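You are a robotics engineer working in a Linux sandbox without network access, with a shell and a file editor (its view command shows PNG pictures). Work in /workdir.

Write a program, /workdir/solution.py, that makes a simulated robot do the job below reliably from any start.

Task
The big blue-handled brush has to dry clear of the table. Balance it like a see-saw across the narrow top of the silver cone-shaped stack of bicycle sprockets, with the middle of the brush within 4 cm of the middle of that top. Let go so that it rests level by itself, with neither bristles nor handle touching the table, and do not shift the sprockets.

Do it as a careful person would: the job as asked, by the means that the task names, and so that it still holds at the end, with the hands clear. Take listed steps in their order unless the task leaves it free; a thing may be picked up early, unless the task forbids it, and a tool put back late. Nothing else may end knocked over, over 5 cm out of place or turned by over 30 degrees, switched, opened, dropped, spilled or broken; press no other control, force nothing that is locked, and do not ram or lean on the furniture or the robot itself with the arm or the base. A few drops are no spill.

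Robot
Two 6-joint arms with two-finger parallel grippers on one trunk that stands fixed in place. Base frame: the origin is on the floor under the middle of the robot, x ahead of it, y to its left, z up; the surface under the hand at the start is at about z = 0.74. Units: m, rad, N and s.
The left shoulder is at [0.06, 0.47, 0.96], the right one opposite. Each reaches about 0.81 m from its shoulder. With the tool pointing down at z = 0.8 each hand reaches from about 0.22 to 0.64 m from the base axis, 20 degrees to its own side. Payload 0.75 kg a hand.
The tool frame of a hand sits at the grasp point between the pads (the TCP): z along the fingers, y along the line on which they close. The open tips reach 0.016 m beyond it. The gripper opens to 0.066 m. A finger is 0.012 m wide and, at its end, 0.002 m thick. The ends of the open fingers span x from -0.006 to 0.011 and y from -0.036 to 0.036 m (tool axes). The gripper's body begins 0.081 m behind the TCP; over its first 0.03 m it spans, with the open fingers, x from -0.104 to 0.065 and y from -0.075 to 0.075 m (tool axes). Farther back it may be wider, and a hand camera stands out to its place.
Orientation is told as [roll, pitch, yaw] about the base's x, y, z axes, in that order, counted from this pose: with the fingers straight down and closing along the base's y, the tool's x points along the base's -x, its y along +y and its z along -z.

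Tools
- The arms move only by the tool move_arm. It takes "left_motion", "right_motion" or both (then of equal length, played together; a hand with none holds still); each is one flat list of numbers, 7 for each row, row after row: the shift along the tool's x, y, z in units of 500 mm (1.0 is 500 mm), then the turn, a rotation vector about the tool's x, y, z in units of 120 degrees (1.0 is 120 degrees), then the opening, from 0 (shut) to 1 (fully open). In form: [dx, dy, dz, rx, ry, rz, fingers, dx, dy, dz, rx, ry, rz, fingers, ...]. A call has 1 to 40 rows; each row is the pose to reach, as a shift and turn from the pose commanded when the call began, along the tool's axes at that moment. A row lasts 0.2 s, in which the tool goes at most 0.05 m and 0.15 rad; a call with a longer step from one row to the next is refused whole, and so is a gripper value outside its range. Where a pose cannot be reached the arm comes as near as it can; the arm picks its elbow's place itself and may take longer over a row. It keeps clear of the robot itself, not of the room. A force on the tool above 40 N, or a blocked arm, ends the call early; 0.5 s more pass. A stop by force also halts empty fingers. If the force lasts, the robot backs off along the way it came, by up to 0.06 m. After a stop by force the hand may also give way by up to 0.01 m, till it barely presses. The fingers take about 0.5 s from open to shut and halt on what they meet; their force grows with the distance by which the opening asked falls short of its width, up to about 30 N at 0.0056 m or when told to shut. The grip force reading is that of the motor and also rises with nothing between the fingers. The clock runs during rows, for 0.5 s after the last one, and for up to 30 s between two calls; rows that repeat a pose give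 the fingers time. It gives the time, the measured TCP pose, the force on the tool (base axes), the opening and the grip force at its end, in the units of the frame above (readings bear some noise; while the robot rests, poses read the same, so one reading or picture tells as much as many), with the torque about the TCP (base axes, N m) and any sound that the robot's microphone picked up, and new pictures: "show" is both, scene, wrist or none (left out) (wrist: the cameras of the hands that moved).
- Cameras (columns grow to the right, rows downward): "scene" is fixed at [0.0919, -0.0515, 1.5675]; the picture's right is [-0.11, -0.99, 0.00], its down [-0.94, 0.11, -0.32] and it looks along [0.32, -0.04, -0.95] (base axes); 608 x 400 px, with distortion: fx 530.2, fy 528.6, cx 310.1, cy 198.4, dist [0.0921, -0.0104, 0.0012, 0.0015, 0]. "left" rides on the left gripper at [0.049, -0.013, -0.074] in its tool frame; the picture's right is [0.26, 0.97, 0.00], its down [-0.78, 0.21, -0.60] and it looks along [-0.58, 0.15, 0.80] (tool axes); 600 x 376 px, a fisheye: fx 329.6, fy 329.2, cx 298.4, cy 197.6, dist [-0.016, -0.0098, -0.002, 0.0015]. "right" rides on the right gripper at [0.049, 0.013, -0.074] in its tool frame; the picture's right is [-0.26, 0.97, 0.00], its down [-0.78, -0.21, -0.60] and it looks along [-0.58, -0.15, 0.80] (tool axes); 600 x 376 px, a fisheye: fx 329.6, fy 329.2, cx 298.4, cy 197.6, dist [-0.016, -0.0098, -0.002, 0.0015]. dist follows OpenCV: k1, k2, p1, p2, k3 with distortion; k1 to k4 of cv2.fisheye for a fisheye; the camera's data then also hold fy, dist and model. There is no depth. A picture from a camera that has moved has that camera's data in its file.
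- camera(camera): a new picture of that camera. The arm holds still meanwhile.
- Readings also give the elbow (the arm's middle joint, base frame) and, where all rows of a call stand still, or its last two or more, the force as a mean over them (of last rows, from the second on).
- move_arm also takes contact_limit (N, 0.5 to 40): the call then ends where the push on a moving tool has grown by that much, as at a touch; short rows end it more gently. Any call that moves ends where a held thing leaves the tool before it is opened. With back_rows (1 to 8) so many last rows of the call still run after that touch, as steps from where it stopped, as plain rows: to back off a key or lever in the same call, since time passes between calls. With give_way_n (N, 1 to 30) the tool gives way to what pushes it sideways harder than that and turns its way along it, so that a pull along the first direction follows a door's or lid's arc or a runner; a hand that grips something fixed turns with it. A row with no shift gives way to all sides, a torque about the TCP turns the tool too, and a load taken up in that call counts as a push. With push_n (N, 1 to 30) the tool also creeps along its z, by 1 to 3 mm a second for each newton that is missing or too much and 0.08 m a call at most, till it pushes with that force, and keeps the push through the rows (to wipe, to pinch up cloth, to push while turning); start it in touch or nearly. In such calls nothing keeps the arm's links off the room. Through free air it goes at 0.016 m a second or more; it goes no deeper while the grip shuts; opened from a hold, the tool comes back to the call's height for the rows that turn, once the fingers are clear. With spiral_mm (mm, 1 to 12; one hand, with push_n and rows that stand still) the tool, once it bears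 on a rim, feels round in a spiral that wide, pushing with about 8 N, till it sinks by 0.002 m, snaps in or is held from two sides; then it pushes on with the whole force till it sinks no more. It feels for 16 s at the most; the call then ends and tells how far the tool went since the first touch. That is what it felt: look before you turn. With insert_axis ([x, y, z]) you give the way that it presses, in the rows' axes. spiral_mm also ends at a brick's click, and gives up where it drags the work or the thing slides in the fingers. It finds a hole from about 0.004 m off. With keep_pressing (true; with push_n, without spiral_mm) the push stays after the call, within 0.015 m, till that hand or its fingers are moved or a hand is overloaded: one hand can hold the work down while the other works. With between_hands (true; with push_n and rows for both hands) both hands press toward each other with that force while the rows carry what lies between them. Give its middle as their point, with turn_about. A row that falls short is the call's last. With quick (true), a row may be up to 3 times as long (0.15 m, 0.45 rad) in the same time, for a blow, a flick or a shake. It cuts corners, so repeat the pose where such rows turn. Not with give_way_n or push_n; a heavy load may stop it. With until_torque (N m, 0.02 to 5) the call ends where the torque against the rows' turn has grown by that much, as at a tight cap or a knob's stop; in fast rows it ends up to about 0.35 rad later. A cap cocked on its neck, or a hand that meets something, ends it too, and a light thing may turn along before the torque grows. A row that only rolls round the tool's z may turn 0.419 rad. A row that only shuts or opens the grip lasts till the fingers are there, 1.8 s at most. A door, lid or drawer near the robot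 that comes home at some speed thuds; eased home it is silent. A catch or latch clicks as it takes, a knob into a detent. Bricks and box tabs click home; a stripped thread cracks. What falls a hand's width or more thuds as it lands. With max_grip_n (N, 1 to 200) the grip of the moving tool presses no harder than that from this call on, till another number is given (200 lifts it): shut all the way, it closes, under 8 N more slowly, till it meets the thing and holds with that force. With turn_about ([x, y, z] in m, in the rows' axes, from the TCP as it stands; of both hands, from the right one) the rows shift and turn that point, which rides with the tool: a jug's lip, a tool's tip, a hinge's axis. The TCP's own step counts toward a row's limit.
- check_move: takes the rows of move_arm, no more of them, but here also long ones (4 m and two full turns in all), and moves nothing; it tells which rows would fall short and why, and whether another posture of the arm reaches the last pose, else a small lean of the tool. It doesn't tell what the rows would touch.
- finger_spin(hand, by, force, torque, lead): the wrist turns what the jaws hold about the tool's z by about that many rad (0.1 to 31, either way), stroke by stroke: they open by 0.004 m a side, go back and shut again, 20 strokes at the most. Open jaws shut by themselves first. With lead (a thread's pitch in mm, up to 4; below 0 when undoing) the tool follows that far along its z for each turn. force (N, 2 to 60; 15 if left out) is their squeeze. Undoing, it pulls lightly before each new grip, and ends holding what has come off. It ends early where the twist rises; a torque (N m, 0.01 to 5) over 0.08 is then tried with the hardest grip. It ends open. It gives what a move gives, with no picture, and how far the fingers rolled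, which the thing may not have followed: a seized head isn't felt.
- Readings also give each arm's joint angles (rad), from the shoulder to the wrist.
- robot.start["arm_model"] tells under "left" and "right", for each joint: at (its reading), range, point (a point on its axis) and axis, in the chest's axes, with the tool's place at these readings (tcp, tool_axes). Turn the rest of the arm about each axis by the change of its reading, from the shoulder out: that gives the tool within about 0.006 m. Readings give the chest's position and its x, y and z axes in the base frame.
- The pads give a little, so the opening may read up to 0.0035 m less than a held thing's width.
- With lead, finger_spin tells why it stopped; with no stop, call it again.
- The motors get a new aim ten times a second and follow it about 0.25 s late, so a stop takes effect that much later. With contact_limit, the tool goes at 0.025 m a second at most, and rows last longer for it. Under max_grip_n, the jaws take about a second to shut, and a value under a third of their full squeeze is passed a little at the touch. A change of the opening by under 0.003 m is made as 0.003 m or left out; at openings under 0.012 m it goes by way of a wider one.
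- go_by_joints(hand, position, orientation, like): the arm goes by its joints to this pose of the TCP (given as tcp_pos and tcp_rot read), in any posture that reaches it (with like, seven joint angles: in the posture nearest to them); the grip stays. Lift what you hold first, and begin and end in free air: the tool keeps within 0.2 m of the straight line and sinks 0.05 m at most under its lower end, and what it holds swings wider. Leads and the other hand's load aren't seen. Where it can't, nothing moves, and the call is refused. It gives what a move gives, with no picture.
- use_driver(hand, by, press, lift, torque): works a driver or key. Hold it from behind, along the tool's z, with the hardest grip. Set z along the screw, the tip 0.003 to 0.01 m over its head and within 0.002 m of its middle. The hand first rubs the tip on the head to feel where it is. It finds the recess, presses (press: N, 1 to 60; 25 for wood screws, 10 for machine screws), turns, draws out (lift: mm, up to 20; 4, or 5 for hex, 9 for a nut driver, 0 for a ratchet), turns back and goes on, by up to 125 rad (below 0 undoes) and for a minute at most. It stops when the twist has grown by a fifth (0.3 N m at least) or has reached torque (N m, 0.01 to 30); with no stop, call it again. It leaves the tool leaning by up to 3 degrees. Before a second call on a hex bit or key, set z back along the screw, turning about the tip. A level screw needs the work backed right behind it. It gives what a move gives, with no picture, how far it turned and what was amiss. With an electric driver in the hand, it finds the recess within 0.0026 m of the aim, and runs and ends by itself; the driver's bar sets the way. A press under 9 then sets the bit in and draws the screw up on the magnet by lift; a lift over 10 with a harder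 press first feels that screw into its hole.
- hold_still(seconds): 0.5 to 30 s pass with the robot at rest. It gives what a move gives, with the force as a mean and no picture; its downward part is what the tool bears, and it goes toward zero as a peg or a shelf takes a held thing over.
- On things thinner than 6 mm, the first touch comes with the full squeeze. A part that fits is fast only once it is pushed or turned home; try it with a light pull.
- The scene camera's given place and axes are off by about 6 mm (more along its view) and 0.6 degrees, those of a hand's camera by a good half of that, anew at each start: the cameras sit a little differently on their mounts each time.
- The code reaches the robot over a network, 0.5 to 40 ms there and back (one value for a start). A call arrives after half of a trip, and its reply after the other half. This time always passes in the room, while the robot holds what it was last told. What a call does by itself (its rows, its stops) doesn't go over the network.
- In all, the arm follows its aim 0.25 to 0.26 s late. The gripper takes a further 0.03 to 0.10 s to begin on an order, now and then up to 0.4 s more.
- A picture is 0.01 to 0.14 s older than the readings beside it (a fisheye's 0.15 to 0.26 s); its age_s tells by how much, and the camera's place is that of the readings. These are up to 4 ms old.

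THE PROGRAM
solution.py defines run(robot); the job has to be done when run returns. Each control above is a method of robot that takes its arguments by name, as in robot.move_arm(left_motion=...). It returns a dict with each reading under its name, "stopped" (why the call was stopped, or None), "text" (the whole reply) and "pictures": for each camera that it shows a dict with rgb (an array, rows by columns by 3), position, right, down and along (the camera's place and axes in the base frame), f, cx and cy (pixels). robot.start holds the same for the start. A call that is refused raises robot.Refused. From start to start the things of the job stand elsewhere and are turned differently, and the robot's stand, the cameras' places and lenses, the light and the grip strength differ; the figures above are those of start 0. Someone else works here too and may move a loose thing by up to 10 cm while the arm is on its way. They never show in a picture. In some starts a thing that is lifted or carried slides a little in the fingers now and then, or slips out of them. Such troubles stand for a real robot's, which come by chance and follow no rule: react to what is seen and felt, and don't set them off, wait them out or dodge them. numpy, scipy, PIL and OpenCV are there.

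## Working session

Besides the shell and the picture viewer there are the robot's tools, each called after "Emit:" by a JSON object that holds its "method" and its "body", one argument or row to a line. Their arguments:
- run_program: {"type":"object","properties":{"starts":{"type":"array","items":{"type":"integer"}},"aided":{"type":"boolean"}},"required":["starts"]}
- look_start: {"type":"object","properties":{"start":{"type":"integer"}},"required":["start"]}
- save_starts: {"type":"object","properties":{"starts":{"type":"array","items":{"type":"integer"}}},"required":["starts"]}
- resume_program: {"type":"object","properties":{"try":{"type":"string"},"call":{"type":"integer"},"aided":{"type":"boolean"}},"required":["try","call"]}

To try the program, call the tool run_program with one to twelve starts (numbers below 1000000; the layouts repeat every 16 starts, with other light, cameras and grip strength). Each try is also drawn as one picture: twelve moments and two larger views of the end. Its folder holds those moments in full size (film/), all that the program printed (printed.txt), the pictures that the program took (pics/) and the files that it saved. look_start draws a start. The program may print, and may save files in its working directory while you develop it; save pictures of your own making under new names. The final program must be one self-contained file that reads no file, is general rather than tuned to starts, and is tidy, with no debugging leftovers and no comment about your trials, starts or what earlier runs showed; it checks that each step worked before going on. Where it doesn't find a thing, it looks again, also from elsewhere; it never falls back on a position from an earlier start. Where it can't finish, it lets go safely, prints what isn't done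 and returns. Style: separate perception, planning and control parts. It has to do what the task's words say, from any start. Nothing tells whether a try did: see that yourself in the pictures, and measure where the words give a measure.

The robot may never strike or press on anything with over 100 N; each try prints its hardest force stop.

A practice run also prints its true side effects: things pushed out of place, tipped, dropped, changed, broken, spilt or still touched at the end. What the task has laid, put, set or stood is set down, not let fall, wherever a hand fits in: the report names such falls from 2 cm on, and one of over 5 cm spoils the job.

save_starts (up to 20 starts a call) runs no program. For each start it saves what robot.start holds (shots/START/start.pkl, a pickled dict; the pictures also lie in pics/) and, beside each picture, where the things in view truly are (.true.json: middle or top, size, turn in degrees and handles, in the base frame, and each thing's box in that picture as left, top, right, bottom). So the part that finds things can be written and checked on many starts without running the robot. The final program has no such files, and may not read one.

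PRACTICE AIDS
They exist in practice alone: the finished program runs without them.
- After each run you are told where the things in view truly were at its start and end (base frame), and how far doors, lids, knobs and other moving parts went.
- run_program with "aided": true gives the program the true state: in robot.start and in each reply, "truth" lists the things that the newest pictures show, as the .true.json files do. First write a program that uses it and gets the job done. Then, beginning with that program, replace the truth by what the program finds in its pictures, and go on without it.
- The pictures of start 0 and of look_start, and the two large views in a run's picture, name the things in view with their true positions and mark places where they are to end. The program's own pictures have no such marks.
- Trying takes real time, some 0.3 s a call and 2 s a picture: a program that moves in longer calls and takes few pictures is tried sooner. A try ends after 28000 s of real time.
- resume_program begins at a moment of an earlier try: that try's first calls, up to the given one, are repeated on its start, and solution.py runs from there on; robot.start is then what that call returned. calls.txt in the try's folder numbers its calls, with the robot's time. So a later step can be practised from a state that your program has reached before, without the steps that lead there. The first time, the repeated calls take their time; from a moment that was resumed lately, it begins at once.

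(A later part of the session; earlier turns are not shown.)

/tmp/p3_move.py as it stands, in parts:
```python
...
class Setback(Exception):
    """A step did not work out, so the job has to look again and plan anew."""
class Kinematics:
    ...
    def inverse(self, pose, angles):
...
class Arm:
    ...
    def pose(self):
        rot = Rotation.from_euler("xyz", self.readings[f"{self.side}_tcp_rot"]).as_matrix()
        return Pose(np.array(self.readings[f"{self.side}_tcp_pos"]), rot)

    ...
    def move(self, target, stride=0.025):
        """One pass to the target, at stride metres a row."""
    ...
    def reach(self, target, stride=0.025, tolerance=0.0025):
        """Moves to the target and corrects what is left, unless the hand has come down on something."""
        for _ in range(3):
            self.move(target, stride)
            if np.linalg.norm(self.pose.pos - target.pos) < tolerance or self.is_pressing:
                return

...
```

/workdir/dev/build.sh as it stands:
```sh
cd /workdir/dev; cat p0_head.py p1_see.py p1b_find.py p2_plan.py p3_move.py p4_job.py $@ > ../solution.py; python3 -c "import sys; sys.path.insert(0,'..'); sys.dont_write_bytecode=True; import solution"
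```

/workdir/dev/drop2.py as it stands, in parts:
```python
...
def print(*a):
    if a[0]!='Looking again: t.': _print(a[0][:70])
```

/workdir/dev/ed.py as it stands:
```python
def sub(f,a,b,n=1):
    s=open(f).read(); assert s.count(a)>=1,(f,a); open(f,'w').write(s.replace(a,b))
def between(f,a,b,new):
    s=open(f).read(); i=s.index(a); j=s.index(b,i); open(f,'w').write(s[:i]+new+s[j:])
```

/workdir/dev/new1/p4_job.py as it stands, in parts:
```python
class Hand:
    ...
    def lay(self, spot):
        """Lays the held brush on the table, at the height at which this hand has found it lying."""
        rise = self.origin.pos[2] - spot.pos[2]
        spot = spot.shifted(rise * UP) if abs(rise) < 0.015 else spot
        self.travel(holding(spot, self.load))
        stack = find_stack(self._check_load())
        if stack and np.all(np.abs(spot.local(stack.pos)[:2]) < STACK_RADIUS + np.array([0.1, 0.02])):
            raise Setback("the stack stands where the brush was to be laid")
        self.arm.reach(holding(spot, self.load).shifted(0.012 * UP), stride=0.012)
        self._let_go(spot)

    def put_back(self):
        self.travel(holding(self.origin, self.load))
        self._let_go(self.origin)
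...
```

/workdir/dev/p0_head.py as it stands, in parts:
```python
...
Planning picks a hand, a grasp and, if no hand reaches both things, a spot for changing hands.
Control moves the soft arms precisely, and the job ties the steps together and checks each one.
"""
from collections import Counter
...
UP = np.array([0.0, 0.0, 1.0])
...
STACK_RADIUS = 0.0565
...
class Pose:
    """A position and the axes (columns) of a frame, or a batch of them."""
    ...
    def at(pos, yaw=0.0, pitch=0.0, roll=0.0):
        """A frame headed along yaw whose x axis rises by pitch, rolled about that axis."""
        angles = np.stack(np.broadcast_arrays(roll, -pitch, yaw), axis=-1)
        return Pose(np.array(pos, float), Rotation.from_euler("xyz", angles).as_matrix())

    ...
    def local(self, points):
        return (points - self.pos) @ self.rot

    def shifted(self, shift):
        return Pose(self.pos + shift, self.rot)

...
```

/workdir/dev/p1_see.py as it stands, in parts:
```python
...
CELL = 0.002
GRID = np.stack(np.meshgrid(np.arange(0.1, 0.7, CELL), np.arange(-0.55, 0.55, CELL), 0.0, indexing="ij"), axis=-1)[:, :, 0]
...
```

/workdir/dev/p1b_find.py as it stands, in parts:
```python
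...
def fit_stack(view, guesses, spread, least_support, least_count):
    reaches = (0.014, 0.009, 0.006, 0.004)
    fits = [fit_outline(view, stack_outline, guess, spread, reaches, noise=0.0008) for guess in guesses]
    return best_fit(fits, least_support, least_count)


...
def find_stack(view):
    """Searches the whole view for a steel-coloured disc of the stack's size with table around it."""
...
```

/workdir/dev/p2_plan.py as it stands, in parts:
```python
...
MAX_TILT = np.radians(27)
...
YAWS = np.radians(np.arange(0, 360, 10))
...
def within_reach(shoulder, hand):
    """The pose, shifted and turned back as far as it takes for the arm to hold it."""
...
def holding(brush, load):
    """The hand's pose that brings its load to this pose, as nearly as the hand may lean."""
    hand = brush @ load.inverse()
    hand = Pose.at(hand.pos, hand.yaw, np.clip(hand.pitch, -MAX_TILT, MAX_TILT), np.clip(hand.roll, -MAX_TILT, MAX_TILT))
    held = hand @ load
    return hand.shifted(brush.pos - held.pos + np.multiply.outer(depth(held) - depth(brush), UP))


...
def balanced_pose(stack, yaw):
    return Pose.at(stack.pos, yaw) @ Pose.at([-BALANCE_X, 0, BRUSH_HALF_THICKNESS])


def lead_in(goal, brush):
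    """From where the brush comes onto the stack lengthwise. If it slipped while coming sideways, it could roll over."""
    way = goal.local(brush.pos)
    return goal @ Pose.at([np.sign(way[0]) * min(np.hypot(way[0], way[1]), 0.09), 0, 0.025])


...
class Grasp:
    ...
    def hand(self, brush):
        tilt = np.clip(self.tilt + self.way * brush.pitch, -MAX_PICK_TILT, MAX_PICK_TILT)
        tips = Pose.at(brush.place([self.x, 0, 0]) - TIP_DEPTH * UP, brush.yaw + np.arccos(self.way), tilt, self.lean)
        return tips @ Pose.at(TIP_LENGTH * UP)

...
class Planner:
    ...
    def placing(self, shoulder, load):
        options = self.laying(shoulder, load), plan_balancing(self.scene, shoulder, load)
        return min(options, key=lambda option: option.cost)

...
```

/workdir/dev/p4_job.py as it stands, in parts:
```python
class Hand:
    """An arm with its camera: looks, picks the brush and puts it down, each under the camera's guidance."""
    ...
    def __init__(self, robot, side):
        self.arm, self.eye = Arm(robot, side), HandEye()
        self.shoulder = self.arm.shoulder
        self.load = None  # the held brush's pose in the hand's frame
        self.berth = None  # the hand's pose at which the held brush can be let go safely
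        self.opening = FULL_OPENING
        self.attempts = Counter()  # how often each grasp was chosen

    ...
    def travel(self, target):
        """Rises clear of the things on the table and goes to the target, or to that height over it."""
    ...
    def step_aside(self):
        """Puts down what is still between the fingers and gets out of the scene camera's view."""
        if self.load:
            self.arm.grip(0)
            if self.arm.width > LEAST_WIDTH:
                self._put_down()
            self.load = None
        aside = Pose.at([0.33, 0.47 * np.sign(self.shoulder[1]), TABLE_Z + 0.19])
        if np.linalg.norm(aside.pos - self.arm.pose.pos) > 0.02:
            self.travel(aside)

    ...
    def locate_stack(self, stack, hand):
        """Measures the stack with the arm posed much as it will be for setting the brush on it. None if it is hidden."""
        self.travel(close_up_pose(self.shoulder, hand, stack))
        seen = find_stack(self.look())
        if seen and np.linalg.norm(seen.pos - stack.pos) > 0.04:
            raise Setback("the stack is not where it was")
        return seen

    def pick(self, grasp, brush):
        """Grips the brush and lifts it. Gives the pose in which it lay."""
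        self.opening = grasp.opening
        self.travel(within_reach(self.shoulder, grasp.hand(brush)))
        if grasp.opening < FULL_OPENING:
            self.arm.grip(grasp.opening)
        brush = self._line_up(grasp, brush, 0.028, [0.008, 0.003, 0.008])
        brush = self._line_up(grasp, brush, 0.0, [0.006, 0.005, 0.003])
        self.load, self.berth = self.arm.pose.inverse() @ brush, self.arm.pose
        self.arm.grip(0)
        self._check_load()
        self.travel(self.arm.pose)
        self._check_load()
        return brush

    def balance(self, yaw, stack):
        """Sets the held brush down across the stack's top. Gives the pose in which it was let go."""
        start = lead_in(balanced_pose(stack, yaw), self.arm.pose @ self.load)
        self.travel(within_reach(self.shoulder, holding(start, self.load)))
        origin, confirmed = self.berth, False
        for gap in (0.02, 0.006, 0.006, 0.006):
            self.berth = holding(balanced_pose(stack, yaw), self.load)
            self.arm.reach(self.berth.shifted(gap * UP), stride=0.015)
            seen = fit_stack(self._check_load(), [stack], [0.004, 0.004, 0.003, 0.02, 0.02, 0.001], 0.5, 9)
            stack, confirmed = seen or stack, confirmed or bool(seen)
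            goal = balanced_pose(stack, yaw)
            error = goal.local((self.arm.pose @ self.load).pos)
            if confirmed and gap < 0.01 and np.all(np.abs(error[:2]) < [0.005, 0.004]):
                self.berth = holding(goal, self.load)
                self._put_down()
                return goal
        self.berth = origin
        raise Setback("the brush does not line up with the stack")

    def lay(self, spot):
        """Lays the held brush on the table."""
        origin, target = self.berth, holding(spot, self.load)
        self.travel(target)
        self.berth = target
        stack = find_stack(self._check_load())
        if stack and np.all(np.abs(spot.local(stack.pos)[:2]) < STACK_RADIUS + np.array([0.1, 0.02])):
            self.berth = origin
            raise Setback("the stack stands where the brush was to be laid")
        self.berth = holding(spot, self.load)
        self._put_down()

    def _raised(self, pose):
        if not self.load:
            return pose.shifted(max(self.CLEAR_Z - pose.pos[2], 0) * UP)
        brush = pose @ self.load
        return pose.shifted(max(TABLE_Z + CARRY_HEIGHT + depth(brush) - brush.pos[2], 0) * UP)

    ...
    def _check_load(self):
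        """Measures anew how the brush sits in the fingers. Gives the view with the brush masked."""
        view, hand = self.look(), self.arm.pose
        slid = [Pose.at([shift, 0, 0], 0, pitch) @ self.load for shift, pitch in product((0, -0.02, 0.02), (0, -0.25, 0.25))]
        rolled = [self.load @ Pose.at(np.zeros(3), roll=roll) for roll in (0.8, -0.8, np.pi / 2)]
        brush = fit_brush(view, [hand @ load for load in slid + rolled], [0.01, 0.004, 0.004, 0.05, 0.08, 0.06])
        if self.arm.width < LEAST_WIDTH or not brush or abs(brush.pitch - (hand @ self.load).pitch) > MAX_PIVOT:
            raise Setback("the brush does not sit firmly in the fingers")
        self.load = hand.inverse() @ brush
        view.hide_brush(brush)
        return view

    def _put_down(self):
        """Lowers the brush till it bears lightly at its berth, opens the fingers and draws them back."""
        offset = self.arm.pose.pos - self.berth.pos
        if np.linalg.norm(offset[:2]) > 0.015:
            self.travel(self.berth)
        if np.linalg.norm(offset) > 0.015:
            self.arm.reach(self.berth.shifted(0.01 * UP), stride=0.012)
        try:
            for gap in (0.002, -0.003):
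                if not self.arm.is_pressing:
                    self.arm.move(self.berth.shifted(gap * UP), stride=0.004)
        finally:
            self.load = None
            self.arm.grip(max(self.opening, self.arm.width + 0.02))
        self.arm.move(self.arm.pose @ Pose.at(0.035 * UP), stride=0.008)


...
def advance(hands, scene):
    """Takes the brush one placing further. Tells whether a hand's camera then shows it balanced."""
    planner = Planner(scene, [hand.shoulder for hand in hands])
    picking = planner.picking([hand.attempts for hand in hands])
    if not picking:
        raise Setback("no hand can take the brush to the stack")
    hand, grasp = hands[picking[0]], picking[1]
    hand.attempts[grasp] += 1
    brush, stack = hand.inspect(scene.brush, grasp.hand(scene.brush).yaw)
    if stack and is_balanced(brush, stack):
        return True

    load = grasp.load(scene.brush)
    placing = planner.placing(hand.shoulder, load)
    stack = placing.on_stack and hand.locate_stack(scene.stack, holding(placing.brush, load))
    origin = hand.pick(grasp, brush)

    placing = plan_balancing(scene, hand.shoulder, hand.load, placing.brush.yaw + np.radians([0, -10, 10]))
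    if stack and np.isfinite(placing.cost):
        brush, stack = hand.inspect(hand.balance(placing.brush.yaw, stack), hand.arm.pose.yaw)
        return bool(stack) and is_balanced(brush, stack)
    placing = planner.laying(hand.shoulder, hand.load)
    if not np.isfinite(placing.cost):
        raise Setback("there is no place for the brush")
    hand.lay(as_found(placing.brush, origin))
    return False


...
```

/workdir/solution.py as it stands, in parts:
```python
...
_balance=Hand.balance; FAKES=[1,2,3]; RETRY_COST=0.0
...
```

```bash
cd /workdir/dev; mkdir -p old3; cp p*.py old3/; cat ed.py; python3 - <<'EOF'
from ed import *
f='p4_job.py'
sub(f,'''        self.berth = None  # the hand's pose at which the held brush can be let go safely
''','''        self.origin = None  # the hand's pose when it took the brush
        self.berth = None  # the hand's pose at which the brush is to be let go
''')
sub(f,'''        self.load, self.berth = self.arm.pose.inverse() @ brush, self.arm.pose
''','''        self.origin = self.berth = self.arm.pose
        self.load = self.origin.inverse() @ brush
''')
between(f,'''        start = lead_in(balanced_pose(stack, yaw)''','''    def lay(self''','''        goal, confirmed = balanced_pose(stack, yaw), False
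        start = lead_in(goal, self.arm.pose @ self.load)
        self.travel(within_reach(self.shoulder, holding(start, self.load)))
        for gap in (0.02, 0.006, 0.006, 0.006):
            self.arm.reach(holding(goal, self.load).shifted(gap * UP), stride=0.015)
            self.berth = holding(goal, self.load)
            seen = fit_stack(self._check_load(), [stack], [0.004, 0.004, 0.003, 0.02, 0.02, 0.001], 0.5, 8)
            if seen:
                stack, goal, confirmed = seen, balanced_pose(seen, yaw), True
            error = goal.local((self.arm.pose @ self.load).pos)
            if confirmed and gap < 0.01 and np.all(np.abs(error[:2]) < [0.005, 0.004]):
                self._put_down(holding(goal, self.load))
                return goal
        self.berth = self.origin
        raise Setback("the brush does not line up with the stack")

''')
between(f,'''        origin, target = self.berth, holding(spot''','''    def _raised(self''','''        self.travel(holding(spot, self.load))
        self.berth = holding(spot, self.load)
        stack = find_stack(self._check_load())
        if stack and np.all(np.abs(spot.local(stack.pos)[:2]) < STACK_RADIUS + np.array([0.1, 0.02])):
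            self.berth = self.origin
            raise Setback("the stack stands where the brush was to be laid")
        self._put_down(holding(spot, self.load))

''')
between(f,'''    def _put_down(self)''','''        finally:''','''    def _put_down(self, berth):
        """Lowers the brush till it bears lightly, opens the fingers and draws them back.

        Should the hand not get to the berth, the brush is to go back to where it was taken.
        """
        self.berth = self.origin
        offset = self.arm.pose.pos - berth.pos
        if np.linalg.norm(offset[:2]) > 0.015:
            self.travel(berth)
        if np.linalg.norm(offset) > 0.015:
            self.arm.reach(berth.shifted(0.01 * UP), stride=0.012)
        try:
            for gap in (0.002, -0.003):
                if not self.arm.is_pressing:
                    self.arm.move(berth.shifted(gap * UP), stride=0.004)
''')
sub(f,'''                self._put_down()
            self.load = None''','''                self._put_down(self.berth)
            self.load = None''')
sub(f,'''        self.berth = None  # the hand's pose at which the brush is to be let go
''','''        self.berth = None  # the hand's pose at which to let go of the brush after a setback
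''')
sub(f,'''    stack = placing.on_stack and hand.locate_stack(scene.stack, holding(placing.brush, load))
    origin = hand.pick(grasp, brush)
''','''    stack = hand.locate_stack(scene.stack, holding(placing.brush, load)) if placing.on_stack else None
    origin = hand.pick(grasp, brush)
''')
EOF
grep -n "def _put_down" -B3 -A22 p4_job.py; cat p0_head.py p1_see.py p1b_find.py p2_plan.py p3_move.py p4_job.py | awk 'length>120{print length": "$0}'; python3 -m pyflakes --version
```

```text
def sub(f,a,b,n=1):
    s=open(f).read(); assert s.count(a)>=1,(f,a); open(f,'w').write(s.replace(a,b))
def between(f,a,b,new):
    s=open(f).read(); i=s.index(a); j=s.index(b,i); open(f,'w').write(s[:i]+new+s[j:])
131-        view.hide_brush(brush)
132-        return view
133-
134:    def _put_down(self, berth):
135-        """Lowers the brush till it bears lightly, opens the fingers and draws them back.
136-
137-        Should the hand not get to the berth, the brush is to go back to where it was taken.
138-        """
139-        self.berth = self.origin
140-        offset = self.arm.pose.pos - berth.pos
141-        if np.linalg.norm(offset[:2]) > 0.015:
142-            self.travel(berth)
143-        if np.linalg.norm(offset) > 0.015:
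144-            self.arm.reach(berth.shifted(0.01 * UP), stride=0.012)
145-        try:
146-            for gap in (0.002, -0.003):
147-                if not self.arm.is_pressing:
148-                    self.arm.move(berth.shifted(gap * UP), stride=0.004)
149-        finally:
150-            self.load = None
151-            self.arm.grip(max(self.opening, self.arm.width + 0.02))
152-        self.arm.move(self.arm.pose @ Pose.at(0.035 * UP), stride=0.008)
153-
154-
155-# ======================================================================================
156-# The job
123: GRID = np.stack(np.meshgrid(np.arange(0.1, 0.7, CELL), np.arange(-0.55, 0.55, CELL), 0.0, indexing="ij"), axis=-1)[:, :, 0]
122:     """The brush and the stack, each None if it is not seen. The brush counts as raised only if it lies over the stack."""
121:     hand = Pose.at(hand.pos, hand.yaw, np.clip(hand.pitch, -MAX_TILT, MAX_TILT), np.clip(hand.roll, -MAX_TILT, MAX_TILT))
121:         x, y, yaw = (grid.ravel() for grid in np.meshgrid(np.arange(0.2, 0.5, 0.015), np.arange(-0.3, 0.3, 0.025), YAWS))
121:         """Measures the stack with the arm posed much as it will be for setting the brush on it. None if it is hidden."""
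125:         slid = [Pose.at([shift, 0, 0], 0, pitch) @ self.load for shift, pitch in product((0, -0.02, 0.02), (0, -0.25, 0.25))]
python3.13: No module named pyflakes
```

```bash
cd /workdir/dev; python3 - <<'EOF'
from ed import *
sub('p1_see.py','''GRID = np.stack(np.meshgrid(np.arange(0.1, 0.7, CELL), np.arange(-0.55, 0.55, CELL), 0.0, indexing="ij"), axis=-1)[:, :, 0]
''','''GRID = np.moveaxis(np.mgrid[0.1:0.7:CELL, -0.55:0.55:CELL, 0:1][..., 0], 0, -1)  # points over the work area, at z = 0
''')
sub('p1b_find.py','''    """The brush and the stack, each None if it is not seen. The brush counts as raised only if it lies over the stack."""''',
'''    """The brush and the stack, each None if it is not seen. Only over the stack does the brush count as raised."""''')
sub('p2_plan.py','''    hand = Pose.at(hand.pos, hand.yaw, np.clip(hand.pitch, -MAX_TILT, MAX_TILT), np.clip(hand.roll, -MAX_TILT, MAX_TILT))
''','''    hand = Pose.at(hand.pos, hand.yaw, *np.clip([hand.pitch, hand.roll], -MAX_TILT, MAX_TILT))
''')
sub('p2_plan.py','''        x, y, yaw = (grid.ravel() for grid in np.meshgrid(np.arange(0.2, 0.5, 0.015), np.arange(-0.3, 0.3, 0.025), YAWS))
''','''        x, y, yaw = np.array(list(product(np.arange(0.2, 0.5, 0.015), np.arange(-0.3, 0.3, 0.025), YAWS))).T
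''')
sub('p4_job.py','''        """Measures the stack with the arm posed much as it will be for setting the brush on it. None if it is hidden."""''',
'''        """Measures the stack with the arm posed much as it will be for the balancing. None if the stack is hidden."""''')
sub('p4_job.py','''        slid = [Pose.at([shift, 0, 0], 0, pitch) @ self.load for shift, pitch in product((0, -0.02, 0.02), (0, -0.25, 0.25))]
''','''        slid = [Pose.at([shift, 0, 0], pitch=pitch) @ self.load
                for shift, pitch in product((0, -0.02, 0.02), (0, -0.25, 0.25))]
''')
sub('p0_head.py','''Control moves the soft arms precisely, and the job ties the steps together and checks each one.
''','''Control moves the soft arms precisely and guides the hands by their cameras.
The job ties the steps together, checks each one and starts afresh from a new look after any setback.
''')
EOF
bash build.sh; cd ..; awk 'length>120' solution.py; python3 - <<'EOF'
import ast,re,sys,numpy as np
src=open('/workdir/solution.py').read(); t=ast.parse(src)
names=set()
for n in ast.walk(t):
    if isinstance(n,(ast.FunctionDef,ast.ClassDef)): names.add(n.name)
    if isinstance(n,ast.Name) and isinstance(n.ctx,ast.Store): names.add(n.id)
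    if isinstance(n,ast.Attribute) and isinstance(n.ctx,ast.Store): names.add(n.attr)
    if isinstance(n,ast.alias): names.add(n.asname or n.name)
print([n for n in names if len(re.findall(r'\b'+n+r'\b',src))<2])
for fn in ast.walk(t):
    if isinstance(fn,ast.FunctionDef):
        st={n.id for n in ast.walk(fn) if isinstance(n,ast.Name) and isinstance(n.ctx,ast.Store)}|{a.arg for a in fn.args.args}
        ld={n.id for n in ast.walk(fn) if isinstance(n,ast.Name) and isinstance(n.ctx,ast.Load)}
        if st-ld-{'_'}: print(fn.name,st-ld)
sys.dont_write_bytecode=True; import solution as S
G=np.stack(np.meshgrid(np.arange(0.1,0.7,S.CELL),np.arange(-0.55,0.55,S.CELL),0.0,indexing="ij"),axis=-1)[:,:,0]
print(G.shape,S.GRID.shape,np.abs(G-S.GRID).max(),S.GRID.dtype,len(src.splitlines()))
EOF
cd dev; cat > fail.py <<'EOF'

ROUNDS=2; _holding=holding; _balance=Hand.balance; _lay=Hand.lay
def _bal(s,yaw,stack): return _balance(s,yaw,Pose(stack.pos+[0,0,0],stack.rot)) if 0 else s._put_down(holding(Pose.at([0.44,0.3*-np.sign(s.shoulder[1]),0.9],yaw),s.load))
def _l(s,spot): return _bal(s,spot.yaw,None)
Hand.balance=_bal; Hand.lay=_l
EOF
bash build.sh proxy.py fail.py
```

```text
['__getitem__', '__matmul__']
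(300, 550, 3) (300, 550, 3) 8.881784197001252e-16 float64 1039
```

Emit:
{"method": "run_program", "body": {
  "starts": [225,232],
  "aided": true
}}

```text
start 225: the program ran to its end; ended at 108 s after 57 calls; force stops 0; side effects: none; picture: runs/024_start225/film.png
truly, at the start (base frame, m): degreasing brush middle [0.345, -0.159, 0.748], turned -15.0 degrees; freewheel middle [0.38, 0.075, 0.757], turned 46.0 degrees; power key middle [0.553, -0.156, 0.771], slid to -0.0 (shut 0.0, open 0.002); minus key middle [0.54, -0.158, 0.757], slid to -0.0 (shut 0.0, open 0.002); plus key middle [0.566, -0.154, 0.785], slid to -0.0 (shut 0.0, open 0.002); handlebar display middle [0.583, -0.181, 0.767], turned -90.0 degrees; freewheel sprockets middle [0.38, 0.075, 0.752], turned to 0.0 degrees (shut 0.0, open 360.0); display lead middle [0.573, -0.061, 0.752]; zip slider middle [0.608, -0.287, 0.765], slid to 0.0 (shut 0.0, open 0.197); grease brush middle [0.38, 0.22, 0.746], turned -10.0 degrees; throttle grip middle [0.654, -0.069, 0.76], turned to -0.0 degrees (shut 0.0, open 65.0); left clamp screw middle [0.713, -0.165, 0.75], turned to 0.0 degrees (shut 0.0, open 360.0); hose clamp middle [0.719, -0.146, 0.75], turned -90.0 degrees; torque arm middle [0.728, -0.135, 0.742], turned -90.0 degrees; axle plate middle [0.731, -0.156, 0.742], turned -90.0 degrees; case lid middle [0.718, -0.362, 0.78], turned to -0.0 degrees (shut 0.0, open 170.0)
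truly, at the end (base frame, m): degreasing brush middle [0.347, -0.157, 0.748], turned -15.0 degrees; freewheel middle [0.38, 0.075, 0.757], turned 46.0 degrees; grease brush middle [0.38, 0.22, 0.746], turned -10.0 degrees; display plug middle [0.575, 0.296, 0.744], turned 180.0 degrees; zip slider middle [0.608, -0.287, 0.765], slid to 0.0 (shut 0.0, open 0.197); handlebar display middle [0.583, -0.181, 0.767], turned -90.0 degrees; minus key middle [0.54, -0.158, 0.757], slid to -0.0 (shut 0.0, open 0.002); power key middle [0.553, -0.156, 0.771], slid to -0.0 (shut 0.0, open 0.002); plus key middle [0.566, -0.154, 0.785], slid to -0.0 (shut 0.0, open 0.002); case lid middle [0.718, -0.362, 0.78], turned to -0.0 degrees (shut 0.0, open 170.0); freewheel sprockets middle [0.38, 0.075, 0.752], turned to 0.0 degrees (shut 0.0, open 360.0); zip case middle [0.718, -0.362, 0.754], turned -78.0 degrees
truly, parts that move: power key slides from 0 (shut) to 2 (open) mm: -0 at the start, -0 to -0 on the way, -0 at the end; minus key slides from 0 (shut) to 2 (open) mm: -0 at the start, -0 to -0 on the way, -0 at the end; plus key slides from 0 (shut) to 2 (open) mm: -0 at the start, -0 to -0 on the way, -0 at the end; freewheel sprockets turns from 0 (shut) to 360 (open) degrees: 0 at the start, 0 to 0 on the way, 0 at the end; zip slider slides from 0 (shut) to 197 (open) mm: 0 at the start, 0 to 0 on the way, 0 at the end; throttle grip turns from 0 (shut) to 65 (open) degrees: -0 at the start, -0 to -0 on the way, -0 at the end; left clamp screw turns from 0 (shut) to 360 (open) degrees: 0 at the start, 0 to 0 on the way, 0 at the end; case lid turns from 0 (shut) to 170 (open) degrees: -0 at the start, -0 to -0 on the way, -0 at the end
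Looking again: the right arm cannot get to where it was sent.
Looking again: the right arm cannot get to where it was sent.
Not done: the brush is not balanced on the sprocket stack.

start 232: the program ran to its end; ended at 112 s after 63 calls; force stops 0; side effects: none; picture: runs/024_start232/film.png
truly, at the start (base frame, m): degreasing brush middle [0.28, -0.139, 0.748], turned -43.0 degrees; freewheel middle [0.315, 0.118, 0.757], turned -38.0 degrees; freewheel sprockets middle [0.315, 0.118, 0.752], turned to 0.0 degrees (shut 0.0, open 360.0); grease brush middle [0.38, 0.22, 0.746], turned -10.0 degrees; plus key middle [0.566, -0.154, 0.785], slid to -0.0 (shut 0.0, open 0.002); power key middle [0.553, -0.156, 0.771], slid to -0.0 (shut 0.0, open 0.002); minus key middle [0.54, -0.158, 0.757], slid to -0.0 (shut 0.0, open 0.002); handlebar display middle [0.583, -0.181, 0.767], turned -90.0 degrees; zip slider middle [0.608, -0.287, 0.765], slid to 0.0 (shut 0.0, open 0.197); display lead middle [0.573, -0.061, 0.752]; throttle grip middle [0.654, -0.069, 0.76], turned to -0.0 degrees (shut 0.0, open 65.0); display plug middle [0.575, 0.296, 0.744], turned 180.0 degrees; hose clamp middle [0.719, -0.146, 0.75], turned -90.0 degrees; torque arm middle [0.728, -0.135, 0.742], turned -90.0 degrees; case lid middle [0.718, -0.362, 0.78], turned to -0.0 degrees (shut 0.0, open 170.0); axle plate middle [0.731, -0.156, 0.742], turned -90.0 degrees
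truly, at the end (base frame, m): degreasing brush middle [0.283, -0.136, 0.748], turned -42.0 degrees; freewheel middle [0.315, 0.118, 0.757], turned -38.0 degrees; grease brush middle [0.38, 0.22, 0.746], turned -10.0 degrees; display plug middle [0.575, 0.296, 0.744], turned 180.0 degrees; zip slider middle [0.608, -0.287, 0.765], slid to 0.0 (shut 0.0, open 0.197); freewheel sprockets middle [0.315, 0.118, 0.752], turned to 0.0 degrees (shut 0.0, open 360.0); handlebar display middle [0.583, -0.181, 0.767], turned -90.0 degrees; minus key middle [0.54, -0.158, 0.757], slid to -0.0 (shut 0.0, open 0.002); power key middle [0.553, -0.156, 0.771], slid to -0.0 (shut 0.0, open 0.002); plus key middle [0.566, -0.154, 0.785], slid to -0.0 (shut 0.0, open 0.002); case lid middle [0.718, -0.362, 0.78], turned to -0.0 degrees (shut 0.0, open 170.0); zip case middle [0.718, -0.362, 0.754], turned -78.0 degrees
truly, parts that move: freewheel sprockets turns from 0 (shut) to 360 (open) degrees: 0 at the start, 0 to 0 on the way, 0 at the end; plus key slides from 0 (shut) to 2 (open) mm: -0 at the start, -0 to -0 on the way, -0 at the end; power key slides from 0 (shut) to 2 (open) mm: -0 at the start, -0 to -0 on the way, -0 at the end; minus key slides from 0 (shut) to 2 (open) mm: -0 at the start, -0 to -0 on the way, -0 at the end; zip slider slides from 0 (shut) to 197 (open) mm: 0 at the start, 0 to 0 on the way, 0 at the end; throttle grip turns from 0 (shut) to 65 (open) degrees: -0 at the start, -0 to -0 on the way, -0 at the end; case lid turns from 0 (shut) to 170 (open) degrees: -0 at the start, -0 to -0 on the way, -0 at the end; left clamp band turns from 0 (shut) to 15 (open) degrees: -0 at the start, -0 to -0 on the way, -0 at the end
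Looking again: the right arm cannot get to where it was sent.
Looking again: the right arm cannot get to where it was sent.
Not done: the brush is not balanced on the sprocket stack.
```

```bash
cd /workdir/dev; bash build.sh; grep -nE "pickle|open\(|PROXY|truth|_note" ../solution.py; md5sum ../solution.py
```

```text
fc10478293c2c836fcd6e0ba62a86a9f  ../solution.py
```

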